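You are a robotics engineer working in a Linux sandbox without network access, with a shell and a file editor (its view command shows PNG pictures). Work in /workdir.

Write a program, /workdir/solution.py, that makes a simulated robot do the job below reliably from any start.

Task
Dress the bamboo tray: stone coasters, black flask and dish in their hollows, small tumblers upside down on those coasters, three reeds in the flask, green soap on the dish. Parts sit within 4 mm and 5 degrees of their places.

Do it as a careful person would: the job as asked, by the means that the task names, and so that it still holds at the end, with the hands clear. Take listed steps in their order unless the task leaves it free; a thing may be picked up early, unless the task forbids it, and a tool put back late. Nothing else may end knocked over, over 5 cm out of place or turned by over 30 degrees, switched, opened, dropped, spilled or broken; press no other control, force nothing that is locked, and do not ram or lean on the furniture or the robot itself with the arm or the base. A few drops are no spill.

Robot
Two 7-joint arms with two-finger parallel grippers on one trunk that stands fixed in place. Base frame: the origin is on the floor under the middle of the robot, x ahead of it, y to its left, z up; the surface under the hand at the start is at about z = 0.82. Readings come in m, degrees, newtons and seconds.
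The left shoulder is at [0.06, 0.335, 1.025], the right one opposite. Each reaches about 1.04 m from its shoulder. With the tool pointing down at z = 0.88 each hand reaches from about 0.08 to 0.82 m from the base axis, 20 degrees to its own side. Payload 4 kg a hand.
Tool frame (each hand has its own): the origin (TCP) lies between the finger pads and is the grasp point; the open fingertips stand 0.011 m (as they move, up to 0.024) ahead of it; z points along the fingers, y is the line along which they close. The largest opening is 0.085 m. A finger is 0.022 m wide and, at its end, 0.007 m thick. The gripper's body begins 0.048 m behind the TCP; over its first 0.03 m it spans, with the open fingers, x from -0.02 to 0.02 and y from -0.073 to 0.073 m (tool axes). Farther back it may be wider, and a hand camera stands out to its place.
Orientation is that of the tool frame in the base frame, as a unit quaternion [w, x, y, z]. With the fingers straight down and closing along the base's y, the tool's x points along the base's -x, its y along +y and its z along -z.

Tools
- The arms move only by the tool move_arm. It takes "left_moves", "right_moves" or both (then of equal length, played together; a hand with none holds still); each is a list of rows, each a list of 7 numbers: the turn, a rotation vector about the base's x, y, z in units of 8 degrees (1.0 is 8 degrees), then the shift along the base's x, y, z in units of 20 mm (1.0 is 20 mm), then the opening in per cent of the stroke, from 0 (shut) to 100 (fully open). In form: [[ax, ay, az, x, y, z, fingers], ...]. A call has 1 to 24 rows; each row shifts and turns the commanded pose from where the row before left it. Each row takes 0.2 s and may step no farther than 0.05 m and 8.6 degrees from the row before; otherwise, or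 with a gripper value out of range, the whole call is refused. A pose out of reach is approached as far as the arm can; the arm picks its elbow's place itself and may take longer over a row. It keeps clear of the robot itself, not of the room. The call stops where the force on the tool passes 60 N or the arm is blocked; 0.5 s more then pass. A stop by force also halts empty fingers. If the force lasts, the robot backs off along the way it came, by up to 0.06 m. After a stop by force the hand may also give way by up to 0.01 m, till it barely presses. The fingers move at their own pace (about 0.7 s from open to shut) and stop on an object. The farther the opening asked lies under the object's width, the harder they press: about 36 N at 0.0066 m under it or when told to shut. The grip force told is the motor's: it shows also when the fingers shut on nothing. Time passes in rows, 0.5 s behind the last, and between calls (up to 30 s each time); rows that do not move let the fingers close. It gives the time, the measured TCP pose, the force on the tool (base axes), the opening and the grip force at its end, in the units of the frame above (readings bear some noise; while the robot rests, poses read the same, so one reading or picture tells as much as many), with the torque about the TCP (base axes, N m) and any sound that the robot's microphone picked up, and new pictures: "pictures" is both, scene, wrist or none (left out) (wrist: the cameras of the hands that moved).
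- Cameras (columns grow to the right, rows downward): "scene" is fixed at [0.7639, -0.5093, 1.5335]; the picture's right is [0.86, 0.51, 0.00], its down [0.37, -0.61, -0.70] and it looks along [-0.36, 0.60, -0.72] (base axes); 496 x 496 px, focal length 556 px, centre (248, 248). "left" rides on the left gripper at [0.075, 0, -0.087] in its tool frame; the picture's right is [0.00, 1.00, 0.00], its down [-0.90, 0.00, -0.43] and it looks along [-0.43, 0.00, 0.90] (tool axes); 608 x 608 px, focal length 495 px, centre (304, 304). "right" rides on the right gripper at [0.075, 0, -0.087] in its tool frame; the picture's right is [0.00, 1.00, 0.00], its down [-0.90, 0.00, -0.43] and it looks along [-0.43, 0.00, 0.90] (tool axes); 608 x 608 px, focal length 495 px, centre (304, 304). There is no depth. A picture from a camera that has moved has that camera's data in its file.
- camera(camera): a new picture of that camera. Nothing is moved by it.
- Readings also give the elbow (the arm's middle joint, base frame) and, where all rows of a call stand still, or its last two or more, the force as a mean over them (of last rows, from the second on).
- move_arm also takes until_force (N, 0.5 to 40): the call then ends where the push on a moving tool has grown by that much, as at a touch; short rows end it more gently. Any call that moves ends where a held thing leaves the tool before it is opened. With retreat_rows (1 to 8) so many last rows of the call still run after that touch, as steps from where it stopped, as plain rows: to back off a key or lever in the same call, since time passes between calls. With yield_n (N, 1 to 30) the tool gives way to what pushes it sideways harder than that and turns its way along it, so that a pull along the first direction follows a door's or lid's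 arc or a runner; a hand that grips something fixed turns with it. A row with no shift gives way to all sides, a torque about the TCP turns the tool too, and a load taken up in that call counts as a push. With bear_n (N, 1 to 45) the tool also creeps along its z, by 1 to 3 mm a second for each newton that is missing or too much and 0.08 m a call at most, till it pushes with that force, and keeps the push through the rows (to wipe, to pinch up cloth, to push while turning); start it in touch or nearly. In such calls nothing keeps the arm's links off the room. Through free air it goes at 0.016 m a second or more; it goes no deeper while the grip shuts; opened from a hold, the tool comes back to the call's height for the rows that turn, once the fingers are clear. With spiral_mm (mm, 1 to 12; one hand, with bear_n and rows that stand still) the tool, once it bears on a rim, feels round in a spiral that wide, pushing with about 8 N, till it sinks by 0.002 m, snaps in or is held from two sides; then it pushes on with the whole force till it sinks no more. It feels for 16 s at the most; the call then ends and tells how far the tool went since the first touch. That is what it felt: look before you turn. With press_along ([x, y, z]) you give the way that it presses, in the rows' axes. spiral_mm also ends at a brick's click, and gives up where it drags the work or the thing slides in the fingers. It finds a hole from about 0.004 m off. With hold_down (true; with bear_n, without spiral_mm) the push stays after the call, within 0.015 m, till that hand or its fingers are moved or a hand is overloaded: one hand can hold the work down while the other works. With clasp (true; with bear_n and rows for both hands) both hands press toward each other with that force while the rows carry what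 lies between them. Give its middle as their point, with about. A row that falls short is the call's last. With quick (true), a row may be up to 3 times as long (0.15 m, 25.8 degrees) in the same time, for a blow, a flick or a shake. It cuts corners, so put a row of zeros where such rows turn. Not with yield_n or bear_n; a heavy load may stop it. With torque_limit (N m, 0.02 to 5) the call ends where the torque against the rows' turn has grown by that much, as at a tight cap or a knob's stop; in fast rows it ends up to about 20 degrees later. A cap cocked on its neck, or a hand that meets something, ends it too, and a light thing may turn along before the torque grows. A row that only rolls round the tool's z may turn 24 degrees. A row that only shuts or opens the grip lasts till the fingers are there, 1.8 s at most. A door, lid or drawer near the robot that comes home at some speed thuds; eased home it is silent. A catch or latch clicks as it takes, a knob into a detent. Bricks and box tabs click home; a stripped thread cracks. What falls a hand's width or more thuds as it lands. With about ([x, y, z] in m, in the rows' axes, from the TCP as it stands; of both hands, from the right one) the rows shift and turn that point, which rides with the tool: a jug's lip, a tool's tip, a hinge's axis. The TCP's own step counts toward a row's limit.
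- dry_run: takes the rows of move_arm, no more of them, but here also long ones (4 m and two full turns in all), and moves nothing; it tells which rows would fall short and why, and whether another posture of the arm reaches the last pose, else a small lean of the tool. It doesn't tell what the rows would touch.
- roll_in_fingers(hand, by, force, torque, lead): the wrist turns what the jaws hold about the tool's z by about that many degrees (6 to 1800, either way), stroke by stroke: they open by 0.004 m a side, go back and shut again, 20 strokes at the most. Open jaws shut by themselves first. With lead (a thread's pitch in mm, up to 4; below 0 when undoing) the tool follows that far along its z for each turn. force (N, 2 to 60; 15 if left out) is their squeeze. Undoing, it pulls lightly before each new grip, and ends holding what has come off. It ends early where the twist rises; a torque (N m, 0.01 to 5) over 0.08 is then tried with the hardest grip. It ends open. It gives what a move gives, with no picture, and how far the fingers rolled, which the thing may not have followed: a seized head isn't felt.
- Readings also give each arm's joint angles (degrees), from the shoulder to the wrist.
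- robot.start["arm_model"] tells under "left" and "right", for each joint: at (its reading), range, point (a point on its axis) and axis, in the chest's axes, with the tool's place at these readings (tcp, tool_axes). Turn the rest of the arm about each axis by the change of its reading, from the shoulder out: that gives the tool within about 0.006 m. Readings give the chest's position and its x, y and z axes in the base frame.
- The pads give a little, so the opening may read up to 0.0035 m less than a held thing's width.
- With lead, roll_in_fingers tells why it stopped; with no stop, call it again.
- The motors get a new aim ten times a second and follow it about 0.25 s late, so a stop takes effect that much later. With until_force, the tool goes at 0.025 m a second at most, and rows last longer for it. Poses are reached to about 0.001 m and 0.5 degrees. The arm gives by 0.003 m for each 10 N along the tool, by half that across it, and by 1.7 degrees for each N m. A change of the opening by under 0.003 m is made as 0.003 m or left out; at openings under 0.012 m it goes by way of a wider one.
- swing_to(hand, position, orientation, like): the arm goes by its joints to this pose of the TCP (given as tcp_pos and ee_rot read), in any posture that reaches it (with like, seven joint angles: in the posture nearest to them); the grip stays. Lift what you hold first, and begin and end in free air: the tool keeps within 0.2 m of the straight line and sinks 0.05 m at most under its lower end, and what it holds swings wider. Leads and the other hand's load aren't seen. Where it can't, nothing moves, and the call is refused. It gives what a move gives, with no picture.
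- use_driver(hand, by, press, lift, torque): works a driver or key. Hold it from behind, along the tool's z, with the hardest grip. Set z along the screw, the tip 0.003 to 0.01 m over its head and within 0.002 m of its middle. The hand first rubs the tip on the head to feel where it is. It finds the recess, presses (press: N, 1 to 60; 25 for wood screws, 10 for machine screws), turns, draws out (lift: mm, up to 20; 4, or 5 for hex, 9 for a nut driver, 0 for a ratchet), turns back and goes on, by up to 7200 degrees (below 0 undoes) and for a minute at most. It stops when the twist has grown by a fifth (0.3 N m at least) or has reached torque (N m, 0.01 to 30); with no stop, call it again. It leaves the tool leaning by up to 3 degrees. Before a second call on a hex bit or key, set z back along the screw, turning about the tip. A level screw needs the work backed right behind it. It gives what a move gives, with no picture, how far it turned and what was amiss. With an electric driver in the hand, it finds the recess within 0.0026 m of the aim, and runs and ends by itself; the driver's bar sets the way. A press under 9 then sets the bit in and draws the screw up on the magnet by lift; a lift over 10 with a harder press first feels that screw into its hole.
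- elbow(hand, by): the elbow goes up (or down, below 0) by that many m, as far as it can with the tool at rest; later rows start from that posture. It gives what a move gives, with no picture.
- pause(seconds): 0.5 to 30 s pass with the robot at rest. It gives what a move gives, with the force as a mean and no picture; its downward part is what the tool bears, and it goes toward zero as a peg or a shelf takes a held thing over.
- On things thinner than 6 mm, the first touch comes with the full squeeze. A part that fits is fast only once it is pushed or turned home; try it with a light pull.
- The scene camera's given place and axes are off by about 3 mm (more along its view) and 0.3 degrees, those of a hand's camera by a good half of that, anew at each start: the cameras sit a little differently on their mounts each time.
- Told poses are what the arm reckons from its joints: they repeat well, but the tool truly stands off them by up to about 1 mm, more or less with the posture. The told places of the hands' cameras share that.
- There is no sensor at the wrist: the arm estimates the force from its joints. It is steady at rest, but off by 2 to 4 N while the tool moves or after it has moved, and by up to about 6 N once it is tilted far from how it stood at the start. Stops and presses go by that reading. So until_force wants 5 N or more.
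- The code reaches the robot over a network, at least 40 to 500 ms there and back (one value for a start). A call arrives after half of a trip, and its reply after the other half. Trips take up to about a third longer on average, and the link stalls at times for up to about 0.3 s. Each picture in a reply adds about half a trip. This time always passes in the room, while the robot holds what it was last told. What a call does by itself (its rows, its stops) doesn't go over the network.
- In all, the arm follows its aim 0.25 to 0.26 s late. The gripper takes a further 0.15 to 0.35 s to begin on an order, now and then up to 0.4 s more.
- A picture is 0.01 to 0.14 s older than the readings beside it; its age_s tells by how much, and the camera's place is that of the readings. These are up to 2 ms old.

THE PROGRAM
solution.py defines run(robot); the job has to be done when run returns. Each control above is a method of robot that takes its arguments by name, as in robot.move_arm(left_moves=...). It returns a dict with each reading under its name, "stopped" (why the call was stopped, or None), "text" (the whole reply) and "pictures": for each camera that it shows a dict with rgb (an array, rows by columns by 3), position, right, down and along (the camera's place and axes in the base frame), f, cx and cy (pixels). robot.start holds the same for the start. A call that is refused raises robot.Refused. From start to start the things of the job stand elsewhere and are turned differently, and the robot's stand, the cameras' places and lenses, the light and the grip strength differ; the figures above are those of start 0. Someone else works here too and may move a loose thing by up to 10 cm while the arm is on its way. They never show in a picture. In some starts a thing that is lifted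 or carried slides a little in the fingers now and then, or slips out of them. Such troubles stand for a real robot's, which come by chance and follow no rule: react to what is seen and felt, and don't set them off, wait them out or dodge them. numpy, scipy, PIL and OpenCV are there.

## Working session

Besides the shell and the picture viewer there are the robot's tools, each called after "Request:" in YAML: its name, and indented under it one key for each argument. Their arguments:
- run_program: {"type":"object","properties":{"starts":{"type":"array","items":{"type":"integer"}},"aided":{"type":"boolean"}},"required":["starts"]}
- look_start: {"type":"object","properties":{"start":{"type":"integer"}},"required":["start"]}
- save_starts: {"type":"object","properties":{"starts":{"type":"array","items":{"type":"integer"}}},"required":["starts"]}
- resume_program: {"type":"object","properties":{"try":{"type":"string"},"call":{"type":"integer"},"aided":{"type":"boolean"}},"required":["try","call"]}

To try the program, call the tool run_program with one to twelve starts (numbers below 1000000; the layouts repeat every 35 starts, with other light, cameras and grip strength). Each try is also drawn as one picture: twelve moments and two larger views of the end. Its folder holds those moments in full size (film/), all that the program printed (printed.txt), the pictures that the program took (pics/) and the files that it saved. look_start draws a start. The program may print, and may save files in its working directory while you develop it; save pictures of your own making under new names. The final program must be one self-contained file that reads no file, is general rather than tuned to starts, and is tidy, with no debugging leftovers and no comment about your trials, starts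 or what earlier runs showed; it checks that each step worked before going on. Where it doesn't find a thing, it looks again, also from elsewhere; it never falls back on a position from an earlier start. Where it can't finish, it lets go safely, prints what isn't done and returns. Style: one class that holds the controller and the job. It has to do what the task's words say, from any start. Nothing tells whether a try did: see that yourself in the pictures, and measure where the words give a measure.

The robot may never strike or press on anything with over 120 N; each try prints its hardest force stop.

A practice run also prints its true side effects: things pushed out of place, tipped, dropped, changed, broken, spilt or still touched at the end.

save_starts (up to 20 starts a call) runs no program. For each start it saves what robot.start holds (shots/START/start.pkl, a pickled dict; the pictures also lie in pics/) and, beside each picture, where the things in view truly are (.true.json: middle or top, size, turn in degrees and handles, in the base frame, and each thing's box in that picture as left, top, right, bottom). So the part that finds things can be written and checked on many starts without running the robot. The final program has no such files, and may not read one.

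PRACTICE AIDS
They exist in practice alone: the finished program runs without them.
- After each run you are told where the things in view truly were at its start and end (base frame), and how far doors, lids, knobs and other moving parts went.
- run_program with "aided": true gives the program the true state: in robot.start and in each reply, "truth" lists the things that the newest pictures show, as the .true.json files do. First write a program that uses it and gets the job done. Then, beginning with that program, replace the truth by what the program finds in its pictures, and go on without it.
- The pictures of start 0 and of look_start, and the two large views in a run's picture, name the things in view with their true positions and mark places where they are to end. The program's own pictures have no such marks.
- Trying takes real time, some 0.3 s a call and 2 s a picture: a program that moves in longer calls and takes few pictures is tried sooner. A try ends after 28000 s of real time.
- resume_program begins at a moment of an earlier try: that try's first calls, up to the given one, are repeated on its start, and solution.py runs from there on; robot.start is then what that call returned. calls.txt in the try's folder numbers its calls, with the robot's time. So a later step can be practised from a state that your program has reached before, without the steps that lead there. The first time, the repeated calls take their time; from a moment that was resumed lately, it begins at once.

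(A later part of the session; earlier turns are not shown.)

View /tmp/left0.png

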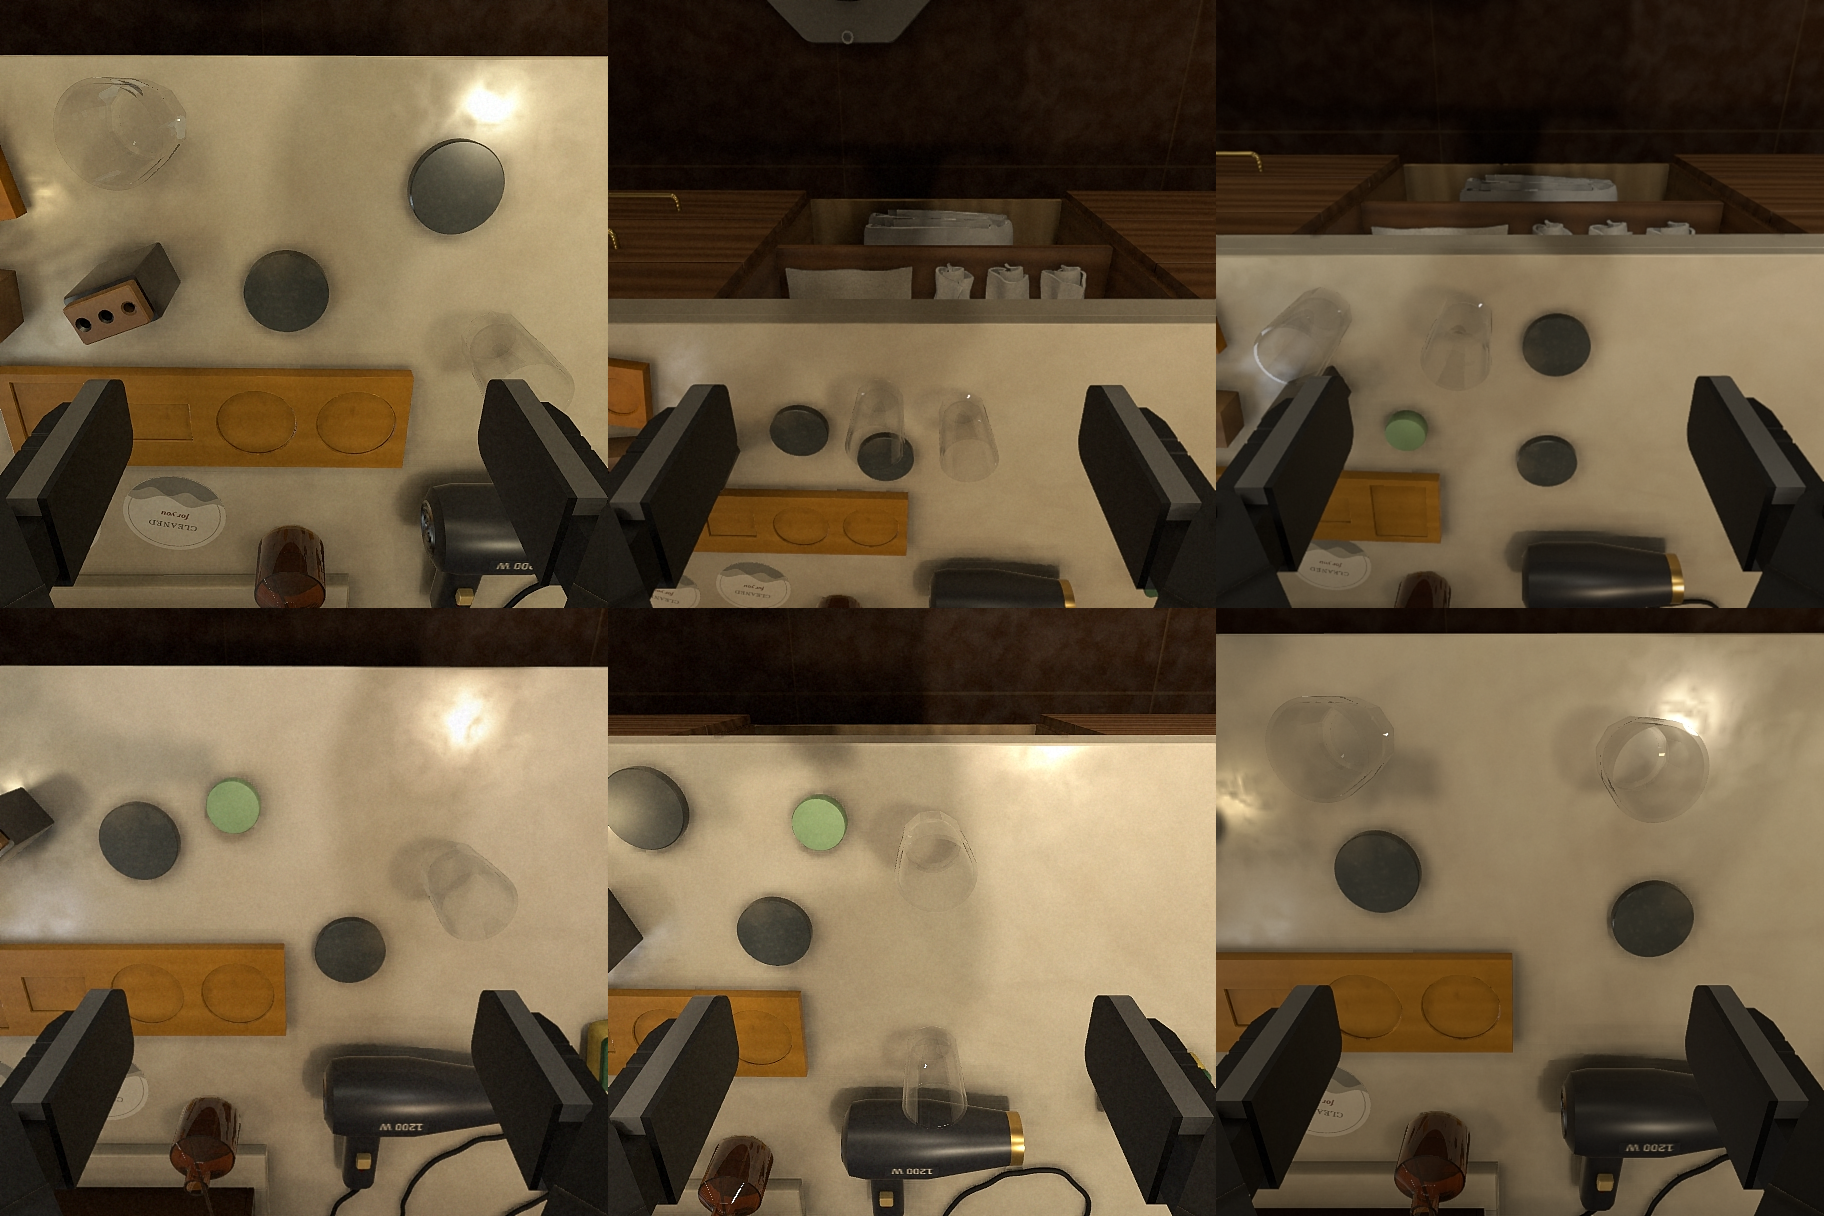

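Request:
look_start:
  start: 2

```text
time: 0.0
left_tcp_pos: [0.4323, 0.1561, 1.1387]
left_ee_rot: [-0.001, 0.0, 1.0, 0.001]
left_force: [0.0, 0.0, 0.0]
left_moment: [0.0, 0.0, 0.0]
left_gripper_width: 0.0853
left_finger_force: 0.0
left_joint angles: [7.1, 15.1, -24.8, 73.3, 6.3, 93.0, 149.1]
left_elbow: [0.167, 0.3229, 1.432]
right_tcp_pos: [0.423, -0.1795, 1.1572]
right_ee_rot: [0.0, 0.0, 1.0, 0.0]
right_force: [0.0, 0.0, 0.0]
right_moment: [0.0, 0.0, 0.0]
right_gripper_width: 0.0853
right_finger_force: 0.0
right_joint angles: [-3.2, 13.7, -34.8, 72.9, 7.8, 95.7, 150.0]
right_elbow: [0.156, -0.342, 1.4339]
chest position: [0.0, 0.0001, 1.0248]
chest axes: [[1.0, -0.0002, 0.0], [0.0002, 1.0, 0.0], [0.0, 0.0, 1.0]]
pictures: runs/003_start2/pics/000_scene.png, runs/003_start2/pics/000_right.png, runs/003_start2/pics/000_left.png
```

```bash
mkdir -p /workdir/dev && cd /workdir && cat > dev/explib.py <<'E'
import numpy as np, pickle, time
from scipy.spatial.transform import Rotation as Rot
def quatR(q): return Rot.from_quat([q[1],q[2],q[3],q[0]]).as_matrix()
def Rquat(R):
    q=Rot.from_matrix(R).as_quat(); return [float(q[3]),float(q[0]),float(q[1]),float(q[2])]
def toolR(az,lean):
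    """camera toward azimuth az (deg); tool z leaning by lean toward az"""
    R0=np.array([[1,0,0],[0,-1,0],[0,0,-1.]])
    return Rot.from_euler('z',az,degrees=True).as_matrix()@Rot.from_euler('y',-lean,degrees=True).as_matrix()@R0
class X:
    def __init__(s,robot):
        s.r=robot; s.last=robot.start; s.open={'left':100,'right':100}; s.log=[]
    def pose(s,h): return np.array(s.last[h+'_tcp_pos']),quatR(s.last[h+'_ee_rot'])
    def rec(s,tag,o):
        s.last=o; s.log.append((tag,o)); return o
    def rows(s,h,p,R,op=None,step=0.04,ang=8.0,frm=None):
        p0,R0=frm or s.pose(h)
        if op is not None: s.open[h]=op
        d=np.array(p)-p0; rv=np.degrees(Rot.from_matrix(R@R0.T).as_rotvec())
        n=int(max(1,np.ceil(np.linalg.norm(d)/step),np.ceil(np.linalg.norm(rv)/ang)))
        return [list(map(float,np.r_[rv/n/8,d/n/0.02,s.open[h]]))]*n
    def go(s,h,p,R,op=None,tag='',step=0.04,ang=8.0,**kw):
        rows=s.rows(h,p,R,op,step,ang)
        for i in range(0,len(rows),24):
            o=s.rec(tag,s.r.move_arm(**{h+'_moves':rows[i:i+24]},**kw))
        q,Q=s.pose(h)
        print(tag,h,'t=%.1f'%o['time'],'err mm',np.round((q-p)*1000,1),'deg %.2f'%np.degrees(Rot.from_matrix(Q@R.T).magnitude()),'F',o[h+'_force'],'w',o[h+'_gripper_width'],o[h+'_finger_force'],'q',o[h+'_joint angles'],o['stopped'])
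        return o
    def snap(s,c,tag=''):
        o=s.r.camera(camera=c); s.log.append((tag,o)); return o
    def save(s,name='log.pkl'):
        pickle.dump([('start',s.r.start)]+s.log,open(name,'wb'))
E
cat > dev/e1.py <<'E'
def run(robot):
    x=X(robot)
    print({k:v for k,v in robot.start.items() if k not in('pictures','arm_model','text','truth')})
    # turn both cameras to the far side
    for h,y in(('left',0.2),('right',-0.2)):
        p,R=x.pose(h)
        for sgn in (1,-1):
            d=robot.dry_run(**{h+'_moves':[[0,0,sgn*90/8,0,0,0,100]]*2})
            print(h,sgn,{k:v for k,v in d.items() if k not in ('pictures',)})
    for h,y,sg in(('left',0.2,1),('right',-0.2,1)):
        o=robot.swing_to(hand=h,position=[0.5,y,1.13],orientation=Rquat(toolR(0,25)))
        x.rec('swing',o); print(o['text'])
        o=x.snap(h,'survey'); print(o.keys(), o['text'])
    T=np.array([0.633,0.066])
    x.go('right',[0.4,-0.35,1.15],toolR(0,25),tag='away')
    x.go('left',[0.62,0.15,1.08],toolR(0,25),tag='t0',pictures='wrist')
    x.go('left',[0.625,0.16,0.93],toolR(0,15),tag='t1',pictures='wrist')
    x.go('left',[0.625,0.16,1.05],toolR(0,25),tag='up')
    x.go('left',[0.62,0.04,1.05],toolR(0,25),tag='t2',pictures='wrist')
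    x.go('left',[0.5,0.03,1.03],toolR(0,25),tag='flask0',pictures='wrist')
    x.go('left',[0.5,0.03,0.96],toolR(0,10),tag='flask1',pictures='wrist')
    x.go('left',[0.5,0.1,1.05],toolR(0,10),tag='up')
    x.go('left',[0.39,0.046,1.0],toolR(0,10),tag='tumb',pictures='wrist')
    x.go('left',[0.39,0.046,0.95],toolR(0,0),tag='tumb',pictures='wrist')
    x.go('left',[0.45,0.3,1.15],toolR(0,10),tag='up')
    x.go('right',[0.62,-0.05,1.07],toolR(0,25),tag='t3',pictures='wrist')
    x.go('right',[0.5,-0.1,1.07],toolR(0,0),tag='reeds',pictures='wrist')
    x.go('right',[0.4,-0.09,1.05],toolR(0,10),tag='dish',pictures='wrist')
    x.save()
E
cat dev/explib.py dev/e1.py > solution.py
```

```text
(no output)
```

Request:
run_program:
  starts: [0]
  aided: true

```text
start 0: the program ran to its end; ended at 47 s after 22 calls; force stops 0; side effects: none; picture: runs/004_start0/film.png
truly, at the start (base frame, m): bamboo tray middle [0.633, 0.066, 0.827], turned -91.0 degrees; stone coaster middle [0.436, 0.251, 0.825], turned -154.0 degrees; small tumbler middle [0.558, 0.298, 0.859], turned 80.0 degrees; stone coaster middle [0.515, 0.134, 0.825], turned -101.0 degrees; small tumbler middle [0.394, 0.046, 0.859], turned 103.0 degrees; scent flask middle [0.503, 0.023, 0.855], turned -69.0 degrees; thick reed middle [0.518, -0.083, 0.911], turned -95.0 degrees; thick reed middle [0.515, -0.115, 0.911], turned -95.0 degrees; thick reed middle [0.512, -0.147, 0.911], turned -95.0 degrees; small dish middle [0.422, -0.083, 0.827], turned -81.0 degrees; soap cake middle [0.499, -0.259, 0.828], turned 176.0 degrees; reed stand middle [0.517, -0.117, 0.837], turned -95.0 degrees; hair dryer middle [0.786, 0.345, 0.857], turned -90.0 degrees; paper coaster middle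 [0.755, 0.022, 0.82], turned -103.0 degrees; reed diffuser middle [0.8, 0.135, 0.862], turned -90.0 degrees; drinking glass middle [0.583, -0.492, 0.864], turned -83.0 degrees
truly, at the end (base frame, m): bamboo tray middle [0.633, 0.066, 0.827], turned -91.0 degrees; stone coaster middle [0.436, 0.251, 0.825], turned -154.0 degrees; small tumbler middle [0.558, 0.298, 0.859], turned 80.0 degrees; stone coaster middle [0.515, 0.134, 0.825], turned -101.0 degrees; small tumbler middle [0.394, 0.046, 0.859], turned 103.0 degrees; scent flask middle [0.503, 0.023, 0.855], turned -69.0 degrees; thick reed middle [0.518, -0.083, 0.911], turned -95.0 degrees; thick reed middle [0.515, -0.115, 0.911], turned -95.0 degrees; thick reed middle [0.512, -0.147, 0.911], turned -95.0 degrees; small dish middle [0.422, -0.083, 0.827], turned -81.0 degrees; soap cake middle [0.499, -0.259, 0.828], turned 176.0 degrees; reed stand middle [0.517, -0.117, 0.837], turned -95.0 degrees; hair dryer middle [0.786, 0.345, 0.857], turned -90.0 degrees; paper coaster middle [0.765, -0.102, 0.82], turned -111.0 degrees; paper coaster middle [0.755, 0.022, 0.82], turned -103.0 degrees
truly, parts that move: hair dryer switch slides from 0 (shut) to 16 (open) mm: -0 at the start, -0 to -0 on the way, -0 at the end
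: [-0.21, -0.09, -0.13]
left_gripper_width: 0.0853
left_finger_force: 0.0
left_joint angles: [21.3, 3.3, -1.2, 92.9, 10.5, 61.1, -25.5]
left_elbow: [0.0839, 0.3261, 1.4449]
right_tcp_pos: [0.4995, -0.2001, 1.1297]
right_ee_rot: [0.003, 0.976, 0.003, 0.216]
right_force: [-1.3, 1.1, -0.5]
right_moment: [0.07, -0.18, -0.05]
right_gripper_width: 0.0853
right_finger_force: 0.1
right_joint angles: [20.3, 3.3, -2.7, 93.0, 11.3, 61.2, -26.1]
right_elbow: [0.0839, -0.327, 1.445]
chest position: [0.0001, 0.0001, 1.0248]
chest axes: [[1.0, 0.0, 0.0], [0.0, 1.0, 0.0], [0.0, 0.0, 1.0]]
dict_keys(['stopped', 'text', 'taken', 'truth', 'pictures']) taken
away right t=21.6 err mm [ 0.1 -0.3  0.2] deg 0.74 F [-0.1, 1.5, -0.8] w 0.0853 0.0 q [11.1, -15.1, 12.0, 105.0, 2.4, 64.8, 0.3] None
t0 left t=23.8 err mm [-0.1  0.   0.3] deg 0.39 F [0.0, -0.6, 0.3] w 0.0853 0.1 q [22.2, 21.7, -0.6, 78.5, 11.7, 56.9, -27.6] None
t1 left t=26.1 err mm [-0.3  0.1 -1.1] deg 0.24 F [-1.0, -0.4, -0.4] w 0.0853 0.0 q [18.0, 34.1, -1.9, 83.4, 8.0, 48.8, -23.9] None
up left t=27.8 err mm [0.3 0.6 0.9] deg 0.24 F [1.3, -0.8, 0.8] w 0.0853 0.1 q [21.0, 22.6, -0.2, 82.5, 11.2, 51.6, -26.1] None
t2 left t=29.2 err mm [ 0.2 -1.3  0.4] deg 0.24 F [0.8, -0.8, -0.1] w 0.0853 0.0 q [34.6, 29.8, 1.0, 71.0, 15.5, 58.8, -39.4] None
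flask0 left t=30.9 err mm [ 0.3  0.7 -0.1] deg 0.21 F [0.7, -0.6, 1.3] w 0.0853 0.1 q [45.1, 18.8, 1.7, 92.2, 21.0, 52.1, -54.1] None
flask1 left t=32.2 err mm [ 0.6  0.4 -0.8] deg 0.59 F [0.6, -0.8, -0.1] w 0.0853 0.1 q [36.0, 29.1, -2.3, 84.9, 8.2, 58.7, -42.2] None
up left t=33.6 err mm [-0.5  0.4  0.3] deg 0.23 F [0.3, -0.8, -2.3] w 0.0853 0.0 q [28.9, 19.7, -2.4, 82.5, 6.3, 69.3, -32.7] None
tumb left t=35.0 err mm [-0.3 -1.1  0. ] deg 0.51 F [-0.6, -0.9, 0.0] w 0.0853 0.0 q [41.7, 15.1, -5.5, 98.8, 10.5, 59.5, -51.5] None
tumb left t=36.2 err mm [ 0.6 -0.3  0.1] deg 0.41 F [-0.4, -0.2, 0.3] w 0.0853 0.0 q [35.7, 23.1, -6.5, 96.2, 2.6, 61.2, -43.2] None
up left t=39.5 err mm [ 0.   0.  -1.4] deg 0.16 F [0.5, -0.3, -1.4] w 0.0853 0.1 q [10.0, 3.0, 5.6, 85.4, 0.4, 81.6, -4.6] None
t3 right t=42.9 err mm [ 0.7 -1.2  0.9] deg 0.12 F [-0.4, 1.4, 0.0] w 0.0853 0.0 q [30.1, 28.7, -4.7, 69.2, 17.9, 62.1, -39.3] None
reeds right t=45.2 err mm [-0.7  1.3 -0.8] deg 0.11 F [0.5, -0.6, -0.9] w 0.0853 0.1 q [22.4, 26.2, -9.0, 68.6, 4.0, 85.5, -30.6] None
dish right t=46.6 err mm [ 0.  -0.3  1. ] deg 0.21 F [-0.6, 1.7, -0.5] w 0.0853 0.1 q [30.6, 10.0, -11.0, 95.7, 9.3, 67.1, -44.4] None
```

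```bash
cd /workdir; ls runs/004_start0 runs/004_start0/pics | head -70; head -c 3000 runs/004_start0/printed.txt; cat runs/004_start0/calls.txt | cut -c1-200 | head -30
```

```text
runs/004_start0:
calls.txt
film
film.png
log.pkl
pics
printed.txt
solution.py

runs/004_start0/pics:
000_left.json
000_left.png
000_right.json
000_right.png
000_scene.json
000_scene.png
007_left.json
007_left.png
010_right.json
010_right.png
012_left.json
012_left.png
013_left.json
013_left.png
016_left.json
016_left.png
017_left.json
017_left.png
018_left.json
018_left.png
021_left.json
021_left.png
022_left.json
022_left.png
025_right.json
025_right.png
026_right.json
026_right.png
028_right.json
028_right.png
{'stopped': None, 'time': 0.0, 'left_tcp_pos': [0.4355, 0.1468, 1.0813], 'left_ee_rot': [0.0, 0.001, 1.0, 0.0], 'left_force': [0.0, 0.0, 0.0], 'left_moment': [0.0, 0.0, 0.0], 'left_gripper_width': 0.0853, 'left_finger_force': 0.0, 'left_joint angles': [5.3, 16.8, -28.3, 82.2, 7.9, 83.0, 146.5], 'left_elbow': [0.1789, 0.325, 1.4278], 'right_tcp_pos': [0.4038, -0.2206, 1.1579], 'right_ee_rot': [0.001, 0.0, 1.0, 0.001], 'right_force': [0.0, 0.0, 0.0], 'right_moment': [0.0, 0.0, 0.0], 'right_gripper_width': 0.0853, 'right_finger_force': 0.0, 'right_joint angles': [-35.6, 18.2, -75.1, 77.7, 17.7, 97.0, 143.6], 'right_elbow': [0.1559, -0.4108, 1.4261], 'chest position': [0.0001, 0.0001, 1.0248], 'chest axes': [[1.0, -0.0002, 0.0], [0.0002, 1.0, 0.0], [0.0, 0.0, 1.0]]}
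left 1 {'stopped': None, 'text': 'every row is in reach', 'every row is in reach': '', 'truth': [{'name': 'bamboo tray', 'centre': [0.633, 0.066, 0.827], 'size': [0.34, 0.096, 0.014], 'yaw': -91.0, 'tilt': 0, 'foot_top_z': [0.82, 0.834]}, {'name': 'stone coaster', 'centre': [0.436, 0.251, 0.825], 'size': [0.064, 0.064, 0.011], 'yaw': -154.0, 'tilt': 0, 'foot_top_z': [0.82, 0.831]}, {'name': 'small tumbler', 'centre': [0.558, 0.298, 0.859], 'size': [0.056, 0.055, 0.078], 'yaw': 80.0, 'tilt': 0, 'foot_top_z': [0.82, 0.898]}, {'name': 'stone coaster', 'centre': [0.515, 0.134, 0.825], 'size': [0.064, 0.064, 0.011], 'yaw': -101.0, 'tilt': 0, 'foot_top_z': [0.82, 0.831]}, {'name': 'small tumbler', 'centre': [0.394, 0.046, 0.859], 'size': [0.056, 0.055, 0.078], 'yaw': 103.0, 'tilt': 0, 'foot_top_z': [0.82, 0.898]}, {'name': 'scent flask', 'centre': [0.503, 0.023, 0.855], 'size': [0.054, 0.036, 0.07], 'yaw': -69.0, 'tilt': 0, 'foot_top_z': [0.82, 0.89]}, {'name': 'thick reed', 'centre': [0.518, -0.083, 0.911], 'size': [0.006, 0.006, 0.17], 'yaw': -95.0, 'tilt': 2, 'foot_top_z': [0.826, 0.996]}, {'name': 'thick reed', 'centre': [0.515, -0.115, 0.911], 'size': [0.006, 0.006, 0.17], 'yaw': -95.0, 'tilt': 2, 'foot_top_z': [0.826, 0.996]}, {'name': 'thick reed', 'centre': [0.512, -0.147, 0.911], 'size': [0.006, 0.006, 0.17], 'yaw': -95.0, 'tilt': 2, 'foot_top_z': [0.826, 0.996]}, {'name': 'small dish', 'centre': [0.422, -0.083, 0.827], 'size': [0.056, 0.076, 0.015], 'yaw': -81.0, 'tilt': 0, 'foot_top_z': [0.82, 0.835]}, {'name': 'soap cake', 'centre': [0.499, -0.259, 0.828], 'size': [0.042, 0.042, 0.017], 'yaw': 176.0, 'tilt': 0, 'foot_top_z': [0.82, 0.837]}, {'name': 'reed stand', 'centre': [0.517, -0.117, 0.837], 'size': [0.092, 0.044, 0.034], 'yaw': -95.0, 'tilt': 0, 'foot_top_z':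 [0.82, 0.854]}, {'name': 'hair dryer', 'centre': [0.786, 0.345, 0.857], 'size': [0.174, 0.185, 0.074], 'yaw': -90.0, 'tilt': 0, 'foot_top_z': [0.82, 0.894]}, {'name': 'paper coaster', 'centre': [0.755, 0.022, 0.82], 'size': [0.1, 0.1, 0.0], 'yaw': -103.0, 'tilt': 0, 'foot_top_z': [0.82, 0.82]}, {'name': 'reed diffuser', 'centre': [0.8, 0.135, 0.862], 'size': [0.066, 0.066, 0.084], 'yaw': -90.0, 'tilt': 0, 'foot_top_z': [01 0.1 s dry_run
2 0.3 s dry_run
3 0.4 s dry_run
4 0.6 s dry_run
5 10.0 s swing_to
6 10.2 s camera
7 19.5 s swing_to
8 19.7 s camera
9 21.6 s move_arm
10 23.8 s move_arm
11 26.1 s move_arm
12 27.8 s move_arm
13 29.2 s move_arm
14 30.9 s move_arm
15 32.2 s move_arm
16 33.6 s move_arm
17 35.0 s move_arm
18 36.2 s move_arm
19 39.5 s move_arm
20 42.9 s move_arm
21 45.2 s move_arm
22 46.6 s move_arm
```

```bash
cd /workdir && grep -a -E "^(left|right) -?1 " runs/004_start0/printed.txt | sed "s/'truth'.*//" | cut -c1-700; grep -a -v "truth" runs/004_start0/printed.txt | sed -n 2,22p | cut -c1-200
cat > dev/mont.py <<'E'
import sys,cv2,numpy as np
def mont(ims,cols,out,size=None):
    if size: ims=[cv2.resize(i,(size,size),interpolation=cv2.INTER_AREA if i.shape[0]>size else cv2.INTER_CUBIC) for i in ims]
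    h=max(i.shape[0] for i in ims); w=max(i.shape[1] for i in ims)
    ims=[cv2.copyMakeBorder(i,0,h-i.shape[0],0,w-i.shape[1],cv2.BORDER_CONSTANT) for i in ims]
    while len(ims)%cols: ims.append(np.zeros_like(ims[0]))
    cv2.imwrite(out,np.vstack([np.hstack(ims[i:i+cols]) for i in range(0,len(ims),cols)]))
if __name__=='__main__':
    mont([cv2.imread(f) for f in sys.argv[4:]],int(sys.argv[2]),sys.argv[1],int(sys.argv[3]) or None)
E
cd runs/004_start0/pics; python3 /workdir/dev/mont.py /tmp/a.png 3 0 007_left.png 013_left.png 016_left.png 018_left.png 022_left.png 026_right.png
```

```text
left 1 {'stopped': None, 'text': 'every row is in reach', 'every row is in reach': '', 
left -1 {'stopped': None, 'text': 'left hand would fall short: row 1, 2 (row 1: joint 6, 7 at its end (1 is at the shoulder); short by 0.002 m and 10.0 degrees; another posture of the arm reaches the last pose)', 'left hand would fall short': 'row 1, 2 (row 1: joint 6, 7 at its end (1 is at the shoulder); short by 0.002 m and 10.0 degrees; another posture of the arm reaches the last pose)', 
right 1 {'stopped': None, 'text': 'right hand would fall short: row 1, 2 (row 1: joint 6, 7 at its end (1 is at the shoulder); short by 0.001 m and 22.0 degrees; another posture of the arm reaches the last pose)', 'right hand would fall short': 'row 1, 2 (row 1: joint 6, 7 at its end (1 is at the shoulder); short by 0.001 m and 22.0 degrees; another posture of the arm reaches the last pose)', 
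right -1 {'stopped': None, 'text': 'every row is in reach', 'every row is in reach': '', 
time: 10.0
left_tcp_pos: [0.5006, 0.2003, 1.1301]
left_ee_rot: [0.0, 0.977, -0.002, 0.215]
left_force: [-0.1, 1.4, -0.1]
left_moment: [-0.22, -0.04, -0.09]
left_gripper_width: 0.0853
left_finger_force: 0.0
left_joint angles: [21.3, 3.3, -1.1, 92.8, 10.5, 61.1, -25.5]
left_elbow: [0.085, 0.326, 1.4451]
right_tcp_pos: [0.4038, -0.2206, 1.1579]
right_ee_rot: [0.001, 0.0, 1.0, 0.001]
right_force: [-1.5, -0.2, -0.4]
right_moment: [0.18, -0.38, -0.01]
right_gripper_width: 0.0853
right_finger_force: 0.1
right_joint angles: [-35.7, 18.2, -75.1, 77.7, 17.6, 97.0, 143.6]
right_elbow: [0.1559, -0.4108, 1.4261]
chest position: [0.0001, 0.0001, 1.0248]
chest axes: [[1.0, 0.0, 0.0], [0.0, 1.0, 0.0], [0.0, 0.0, 1.0]]
time: 19.5
left_tcp_pos: [0.5003, 0.2, 1.1301]
```

View /tmp/a.png

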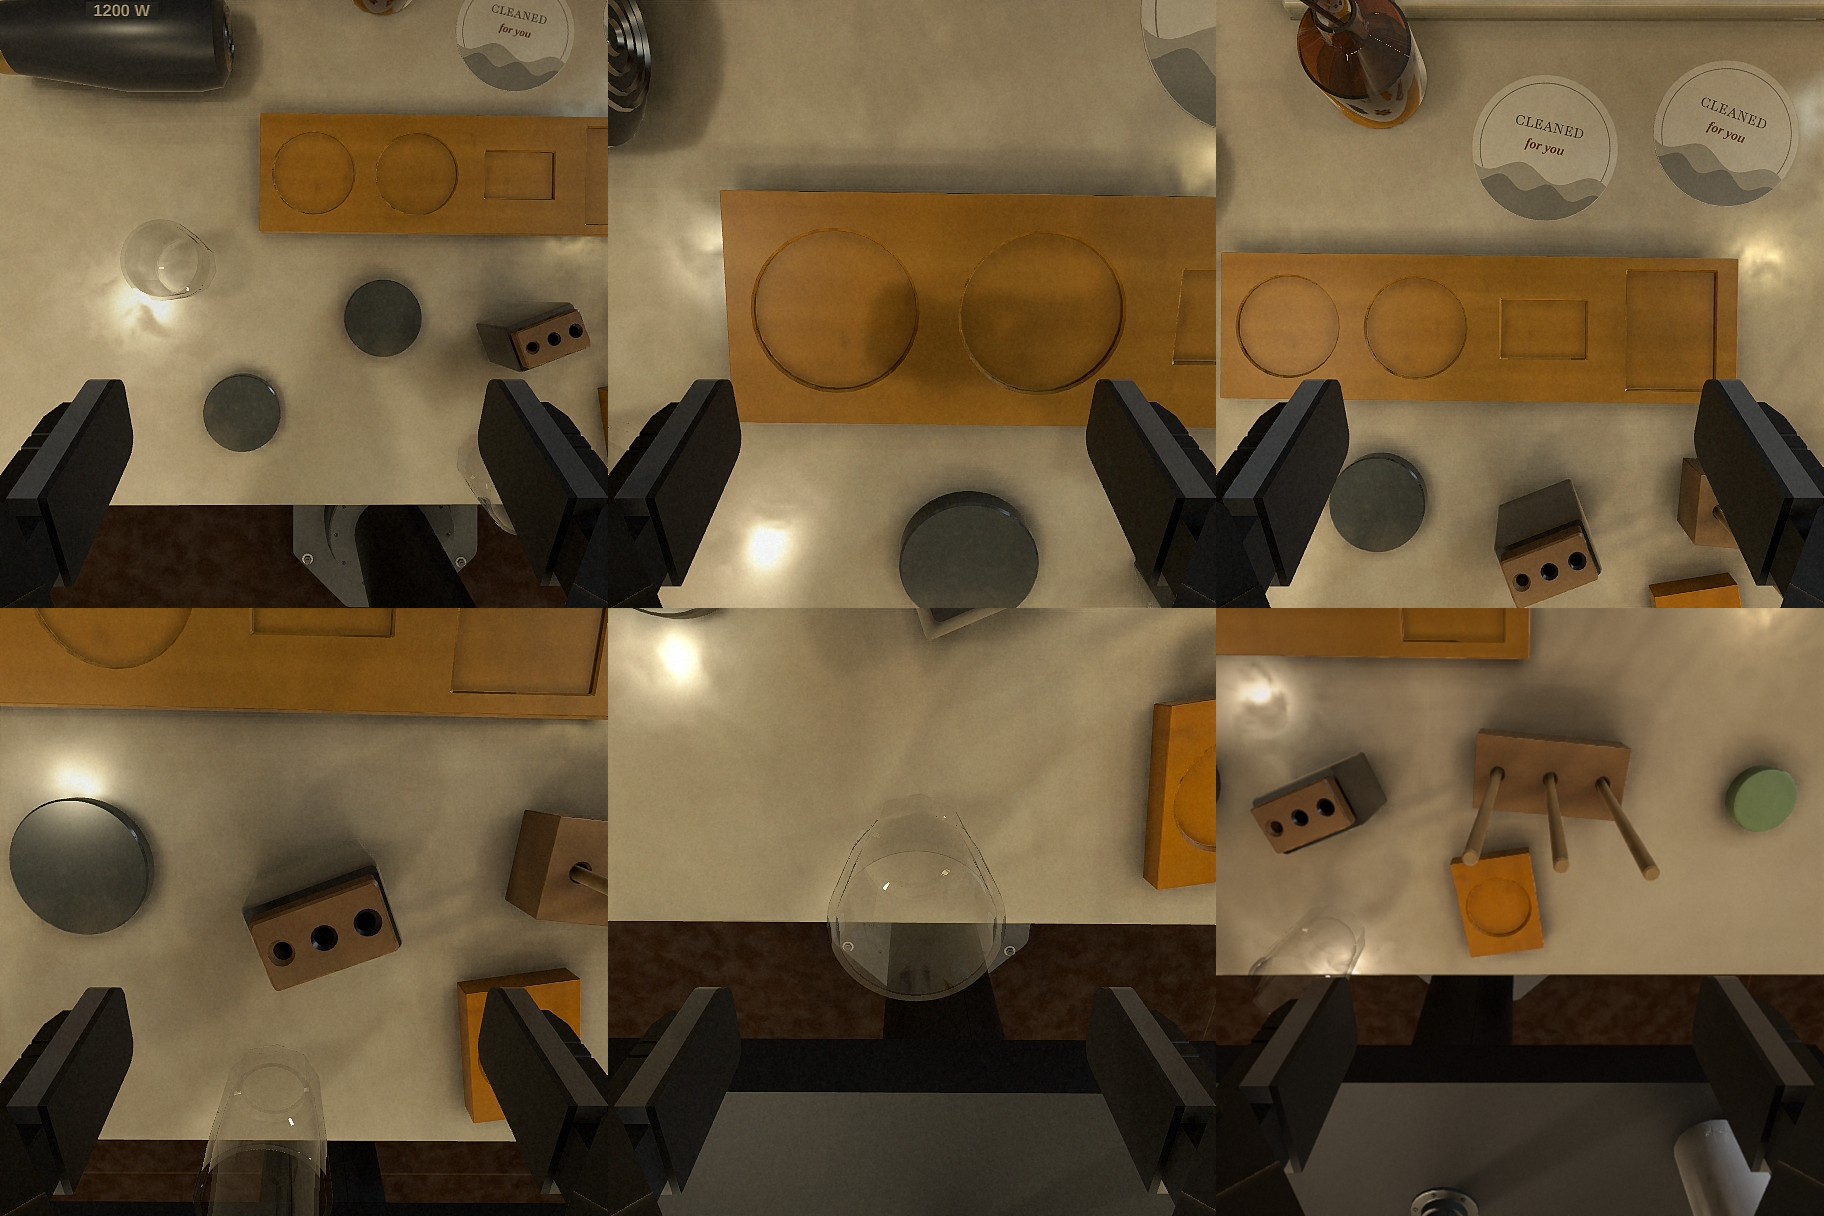

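```bash
cd /workdir && cat > dev/vis.py <<'E'
import numpy as np,cv2,json,pickle,glob
def load(path):
    j=json.load(open(path.replace('.png','.json')))
    p={k:(np.array(v) if isinstance(v,list) else v) for k,v in j.items()}
    p['rgb']=np.ascontiguousarray(cv2.imread(path)[...,::-1]); return p
def proj(p,X):
    d=np.asarray(X,float)-p['position']; z=d@p['along']
    return np.stack([p['cx']+p['f']*(d@p['right'])/z,p['cy']+p['f']*(d@p['down'])/z],-1)
def ray(p,u,v):
    return p['along']+(u-p['cx'])/p['f']*p['right']+(v-p['cy'])/p['f']*p['down']
def onz(p,u,v,z):
    r=ray(p,u,v); return p['position']+r*(z-p['position'][2])/r[2]
def rect(p,c,ex,ey,w,h,res,grid=None):
    """plane image: columns along ex, rows along ey"""
    a=(np.arange(int(w/res))+.5)*res-w/2; b=(np.arange(int(h/res))+.5)*res-h/2
    X=np.array(c)+a[None,:,None]*np.array(ex)+b[:,None,None]*np.array(ey)
    uv=(proj(p,X)-.5).astype(np.float32)
    im=cv2.remap(p['rgb'],uv[...,0],uv[...,1],cv2.INTER_CUBIC)
    return im
def gridon(im,w,h,res,g=0.01):
    im=im.copy()
    for k in range(-int(w/2/g),int(w/2/g)+1):
        x=int(round((k*g+w/2)/res)); cv2.line(im,(x,0),(x,10),(255,255,255),1); cv2.putText(im,str(int(round(k*g*1000))),(x-8,22),0,.33,(255,255,0),1)
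    for k in range(-int(h/2/g),int(h/2/g)+1):
        y=int(round((k*g+h/2)/res)); cv2.line(im,(0,y),(10,y),(255,255,255),1); cv2.putText(im,str(int(round(k*g*1000))),(12,y+3),0,.33,(255,255,0),1)
    return im
E
python3 - <<'E'
import sys; sys.path.insert(0,'/workdir/dev')
from vis import *
from mont import mont
d='/workdir/runs/004_start0/pics/'
a=np.radians(-91); ex=[np.cos(a),np.sin(a),0]; ey=[np.sin(a),-np.cos(a),0]
ims=[gridon(rect(load(d+f),[0.633,0.066,0.834],ex,ey,0.36,0.11,0.0002),.36,.11,.0002)[...,::-1] for f in ['016_left.png','025_right.png']]
mont(ims,1,'/tmp/a.png')
p=load(d+'018_left.png'); q=load(d+'022_left.png')
def z(p,x0,y0,s,g=1.0): 
    im=cv2.resize(p['rgb'][y0:y0+s,x0:x0+s],(800,800),interpolation=cv2.INTER_CUBIC).astype(float)
    return np.clip((im-im.mean())*g+120,0,255).astype(np.uint8)[...,::-1]
mont([z(p,225,225,200,1.5),z(q,190,170,240,2)],2,'/tmp/b.png')
E
```

```text
(no output)
```

View /tmp/a.png

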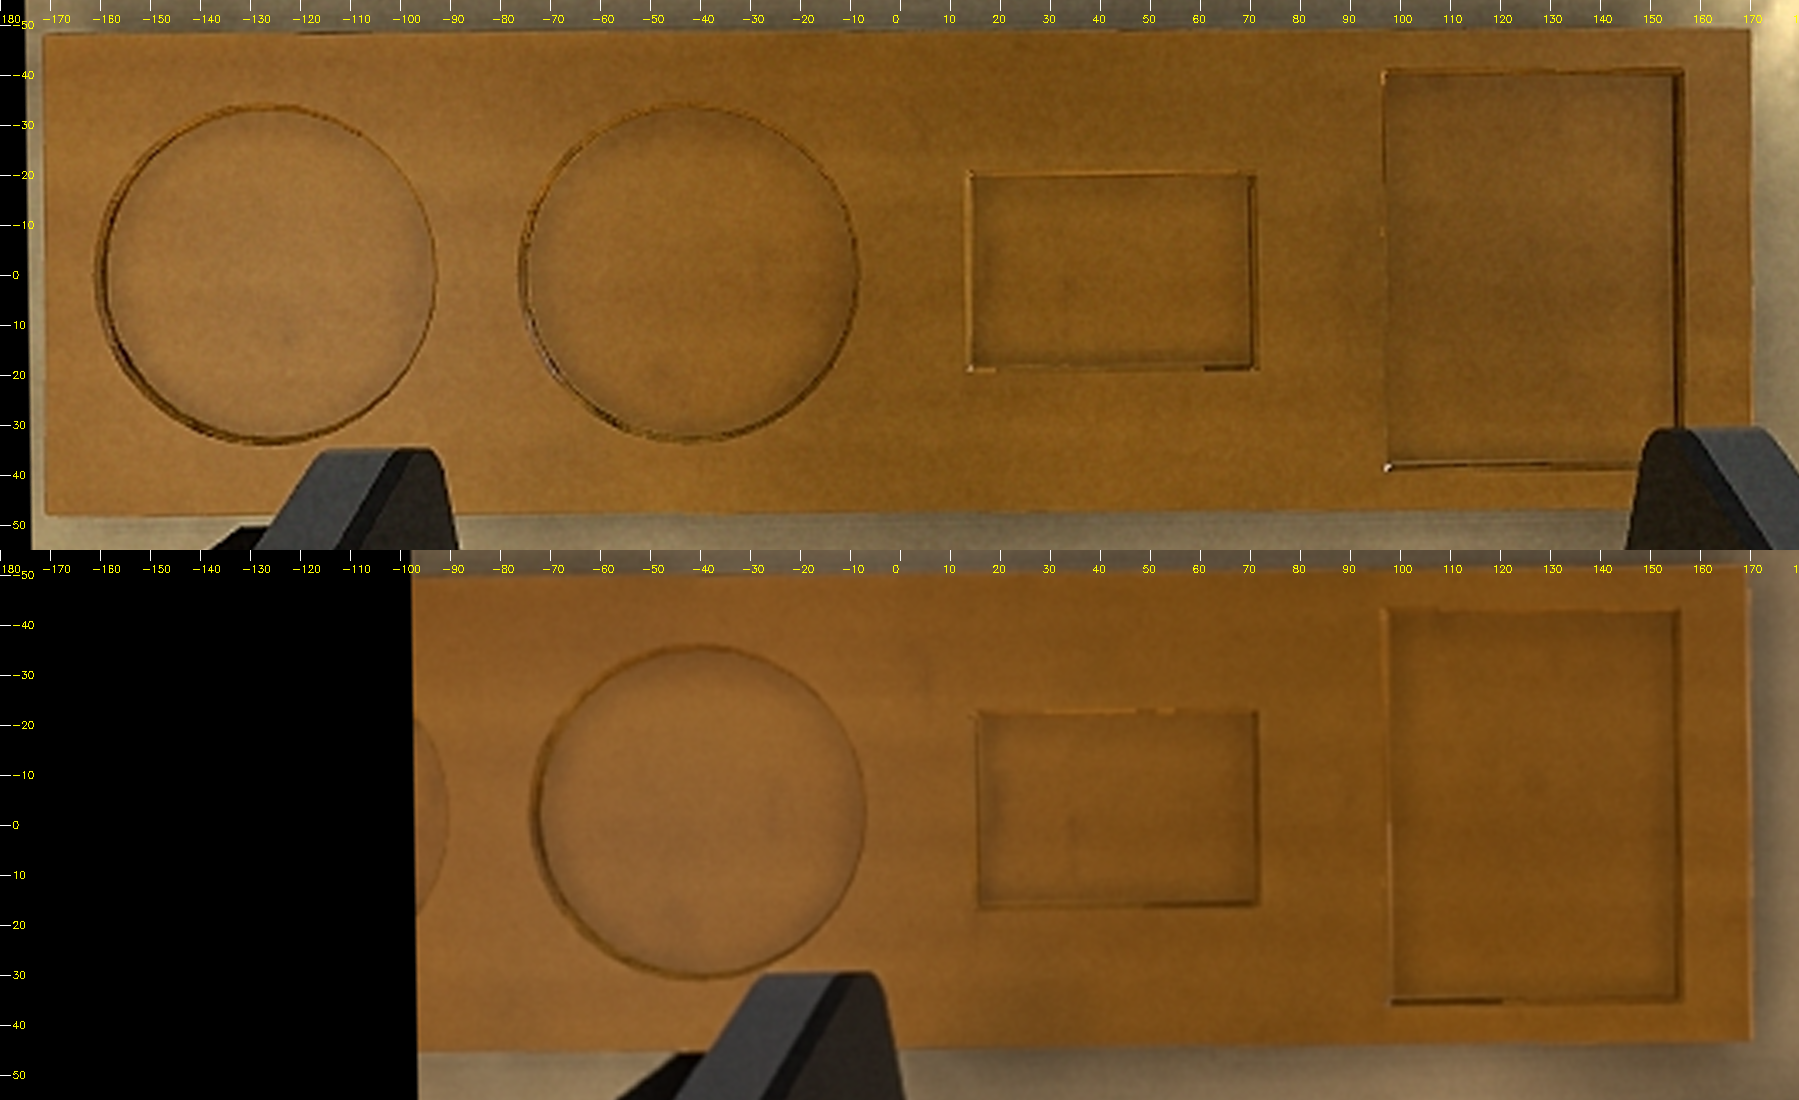

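View /tmp/b.png

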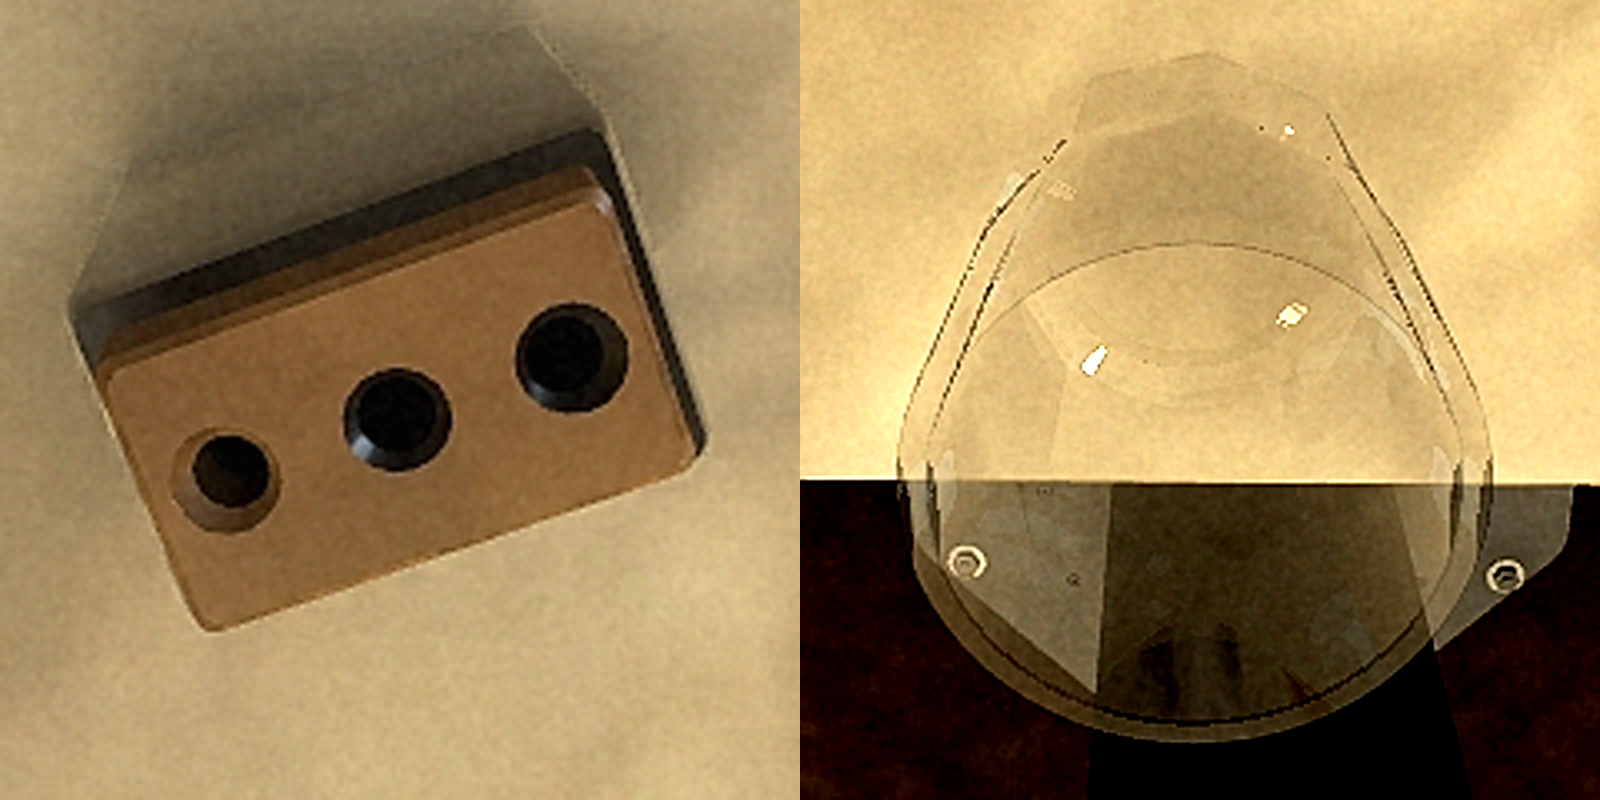

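```bash
cd /workdir && cat > dev/kin.py <<'E'
import numpy as np
from scipy.spatial.transform import Rotation as Rot
def skew(a): return np.array([[0,-a[2],a[1]],[a[2],0,-a[0]],[-a[1],a[0],0]])
class Kin:
    def __init__(s,start,h):
        m=start['arm_model'][h]; C=np.array(start['chest axes']).T; c=np.array(start['chest position'])
        s.at=np.radians(m['at']); s.lim=np.radians(m['range'])
        s.pt=np.array(m['point'])@C.T+c; s.ax=np.array(m['axis'])@C.T; s.ax/=np.linalg.norm(s.ax,axis=1)[:,None]
        s.tcp=C@np.array(m['tcp'])+c; s.R=C@np.array(m['tool_axes']).T
    def fk(s,q):
        R=np.eye(3); t=np.zeros(3); P=[];A=[]
        for i in range(7):
            P.append(R@s.pt[i]+t); A.append(R@s.ax[i])
            r=Rot.from_rotvec(s.ax[i]*(q[i]-s.at[i])).as_matrix()
            t=t+R@(s.pt[i]-r@s.pt[i]); R=R@r
        return R@s.tcp+t,R@s.R,np.array(P),np.array(A)
    def ik(s,p,R,q,it=100):
        q=np.array(q,float)
        for _ in range(it):
            x,Q,P,A=s.fk(q)
            e=np.r_[p-x,0.3*Rot.from_matrix(R@Q.T).as_rotvec()]
            J=np.vstack([np.cross(A,x-P).T,0.3*A.T])
            Ji=J.T@np.linalg.inv(J@J.T+1e-4*np.eye(6))
            dq=Ji@e+(np.eye(7)-Ji@J)@(np.array([0,0,-q[2],0,0,0,0])*0.1)
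            dq*=min(1,0.3/np.abs(dq).max())
            q=np.clip(q+dq,s.lim[:,0]+.03,s.lim[:,1]-.03)
        return q,np.linalg.norm(e)
E
python3 - <<'E'
import sys; sys.path.insert(0,'/workdir/dev')
from kin import *; from explib import *
np.set_printoptions(precision=4,suppress=True,linewidth=200)
L=pickle.load(open('/workdir/runs/004_start0/log.pkl','rb'))
K={h:Kin(L[0][1],h) for h in('left','right')}
for tag,o in L[::3]:
    if 'time' not in o: continue
    for h in K:
        x,Q,P,A=K[h].fk(np.radians(o[h+'_joint angles']))
        print(tag,h,(x-o[h+'_tcp_pos'])*1000,np.degrees(Rot.from_matrix(Q@quatR(o[h+'_ee_rot']).T).magnitude()).round(2))
for h in K:
    x,Q,P,A=K[h].fk(np.zeros(7)); print(h,x); print(Q); print(np.c_[P,A])
# camera in tool frame
for tag,o in L:
    for c,p in o.get('pictures',{}).items():
        if c!='scene' and 'time' in o:
            R=quatR(o[c+'_ee_rot']); print(tag,c,R.T@(p['position']-o[c+'_tcp_pos']),R.T@p['along'],R.T@p['right'],p['age_s'])
print(L[2][1]['text'], L[2][1]['pictures'].keys())
E
```

```text
start left [-0.372   0.2136  0.1187] 0.07
start right [-0.2418  0.2493 -0.0554] 0.08
swing left [ 0.0302 -0.0975 -0.2768] 0.1
swing right [-0.0744  0.0502 -0.0947] 0.12
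t0 left [ 0.7986  0.7072 -0.2222] 0.11
t0 right [-0.2717  0.1259  0.0163] 0.07
t2 left [0.4708 0.2753 0.4536] 0.12
t2 right [-0.2717  0.1259  0.0163] 0.07
up left [-0.0121 -0.0014 -0.3596] 0.07
up right [-0.2717 -0.0741  0.1163] 0.07
up left [0.2066 0.1235 0.3939] 0.06
up right [-0.2067 -0.5678  0.1163] 0.1
dish left [0.2066 0.1235 0.1939] 0.06
dish right [-0.043  -0.1708 -0.1303] 0.09
left [0.0601 0.3288 2.0694]
[[-1.     -0.0003 -0.    ]
 [ 0.0003 -1.     -0.    ]
 [-0.     -0.      1.    ]]
[[ 0.0602  0.3301  0.8964  0.      0.     -1.    ]
 [ 0.0602  0.3355  1.0248  0.0002  1.      0.    ]
 [ 0.0601  0.3419  1.2352 -0.      0.0001  1.    ]
 [ 0.0602  0.3355  1.4456  0.0002  1.     -0.    ]
 [ 0.0602  0.3291  1.6539  0.0001 -0.      1.    ]
 [ 0.0602  0.3289  1.7599  0.0002  1.      0.    ]
 [ 0.0602  0.3288  1.9273 -0.     -0.      1.    ]]
right [ 0.0598 -0.3285  2.0693]
[[-1.     -0.0001 -0.0002]
 [ 0.0001 -1.      0.    ]
 [-0.0002  0.      1.    ]]
[[ 0.06   -0.3299  0.8964  0.      0.      1.    ]
 [ 0.0601 -0.3353  1.0248  0.0002  1.      0.    ]
 [ 0.06   -0.3416  1.2352 -0.     -0.     -1.    ]
 [ 0.06   -0.3353  1.4455  0.0002  1.     -0.    ]
 [ 0.06   -0.3289  1.6539  0.     -0.     -1.    ]
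 [ 0.0599 -0.3287  1.7598  0.0003  1.     -0.    ]
 [ 0.0598 -0.3285  1.9273  0.0002 -0.     -1.    ]]
start right [ 0.0735  0.0003 -0.0867] [-0.4297  0.0003  0.903 ] [-0.0007  1.     -0.0007] 0.095
start left [ 0.0751  0.0001 -0.0877] [-0.4299 -0.0001  0.9028] [0.0002 1.     0.0002] 0.109
t0 left [ 0.0752 -0.0005 -0.0875] [-0.4298  0.0002  0.9029] [ 0.0001  1.     -0.0001] 0.109
t1 left [ 0.0752 -0.0005 -0.0877] [-0.4304  0.001   0.9027] [ 0.0009  1.     -0.0007] 0.091
t2 left [ 0.0754 -0.0004 -0.0869] [-0.4304  0.0013  0.9027] [ 0.0003  1.     -0.0013] 0.11
flask0 left [ 0.0751 -0.0002 -0.0873] [-0.4306 -0.0009  0.9026] [-0.001   1.      0.0006] 0.108
flask1 left [ 0.075  -0.0005 -0.0874] [-0.4304 -0.0003  0.9027] [0.0012 1.     0.001 ] 0.104
tumb left [ 0.0751 -0.0008 -0.0872] [-0.4316  0.0006  0.902 ] [ 0.0005  1.     -0.0004] 0.107
tumb left [ 0.0752 -0.0002 -0.0874] [-0.4308 -0.0007  0.9025] [0.     1.     0.0008] 0.1
t3 right [ 0.0761 -0.0004 -0.0862] [-0.4308 -0.0013  0.9025] [-0.0011  1.      0.001 ] 0.11
reeds right [ 0.0766 -0.0002 -0.0867] [-0.4299  0.0003  0.9029] [ 0.0006  1.     -0.0002] 0.102
dish right [ 0.0765 -0.0005 -0.0864] [-0.4314 -0.0006  0.9021] [-0.0003  1.      0.0006] 0.087
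taken dict_keys(['left'])
```

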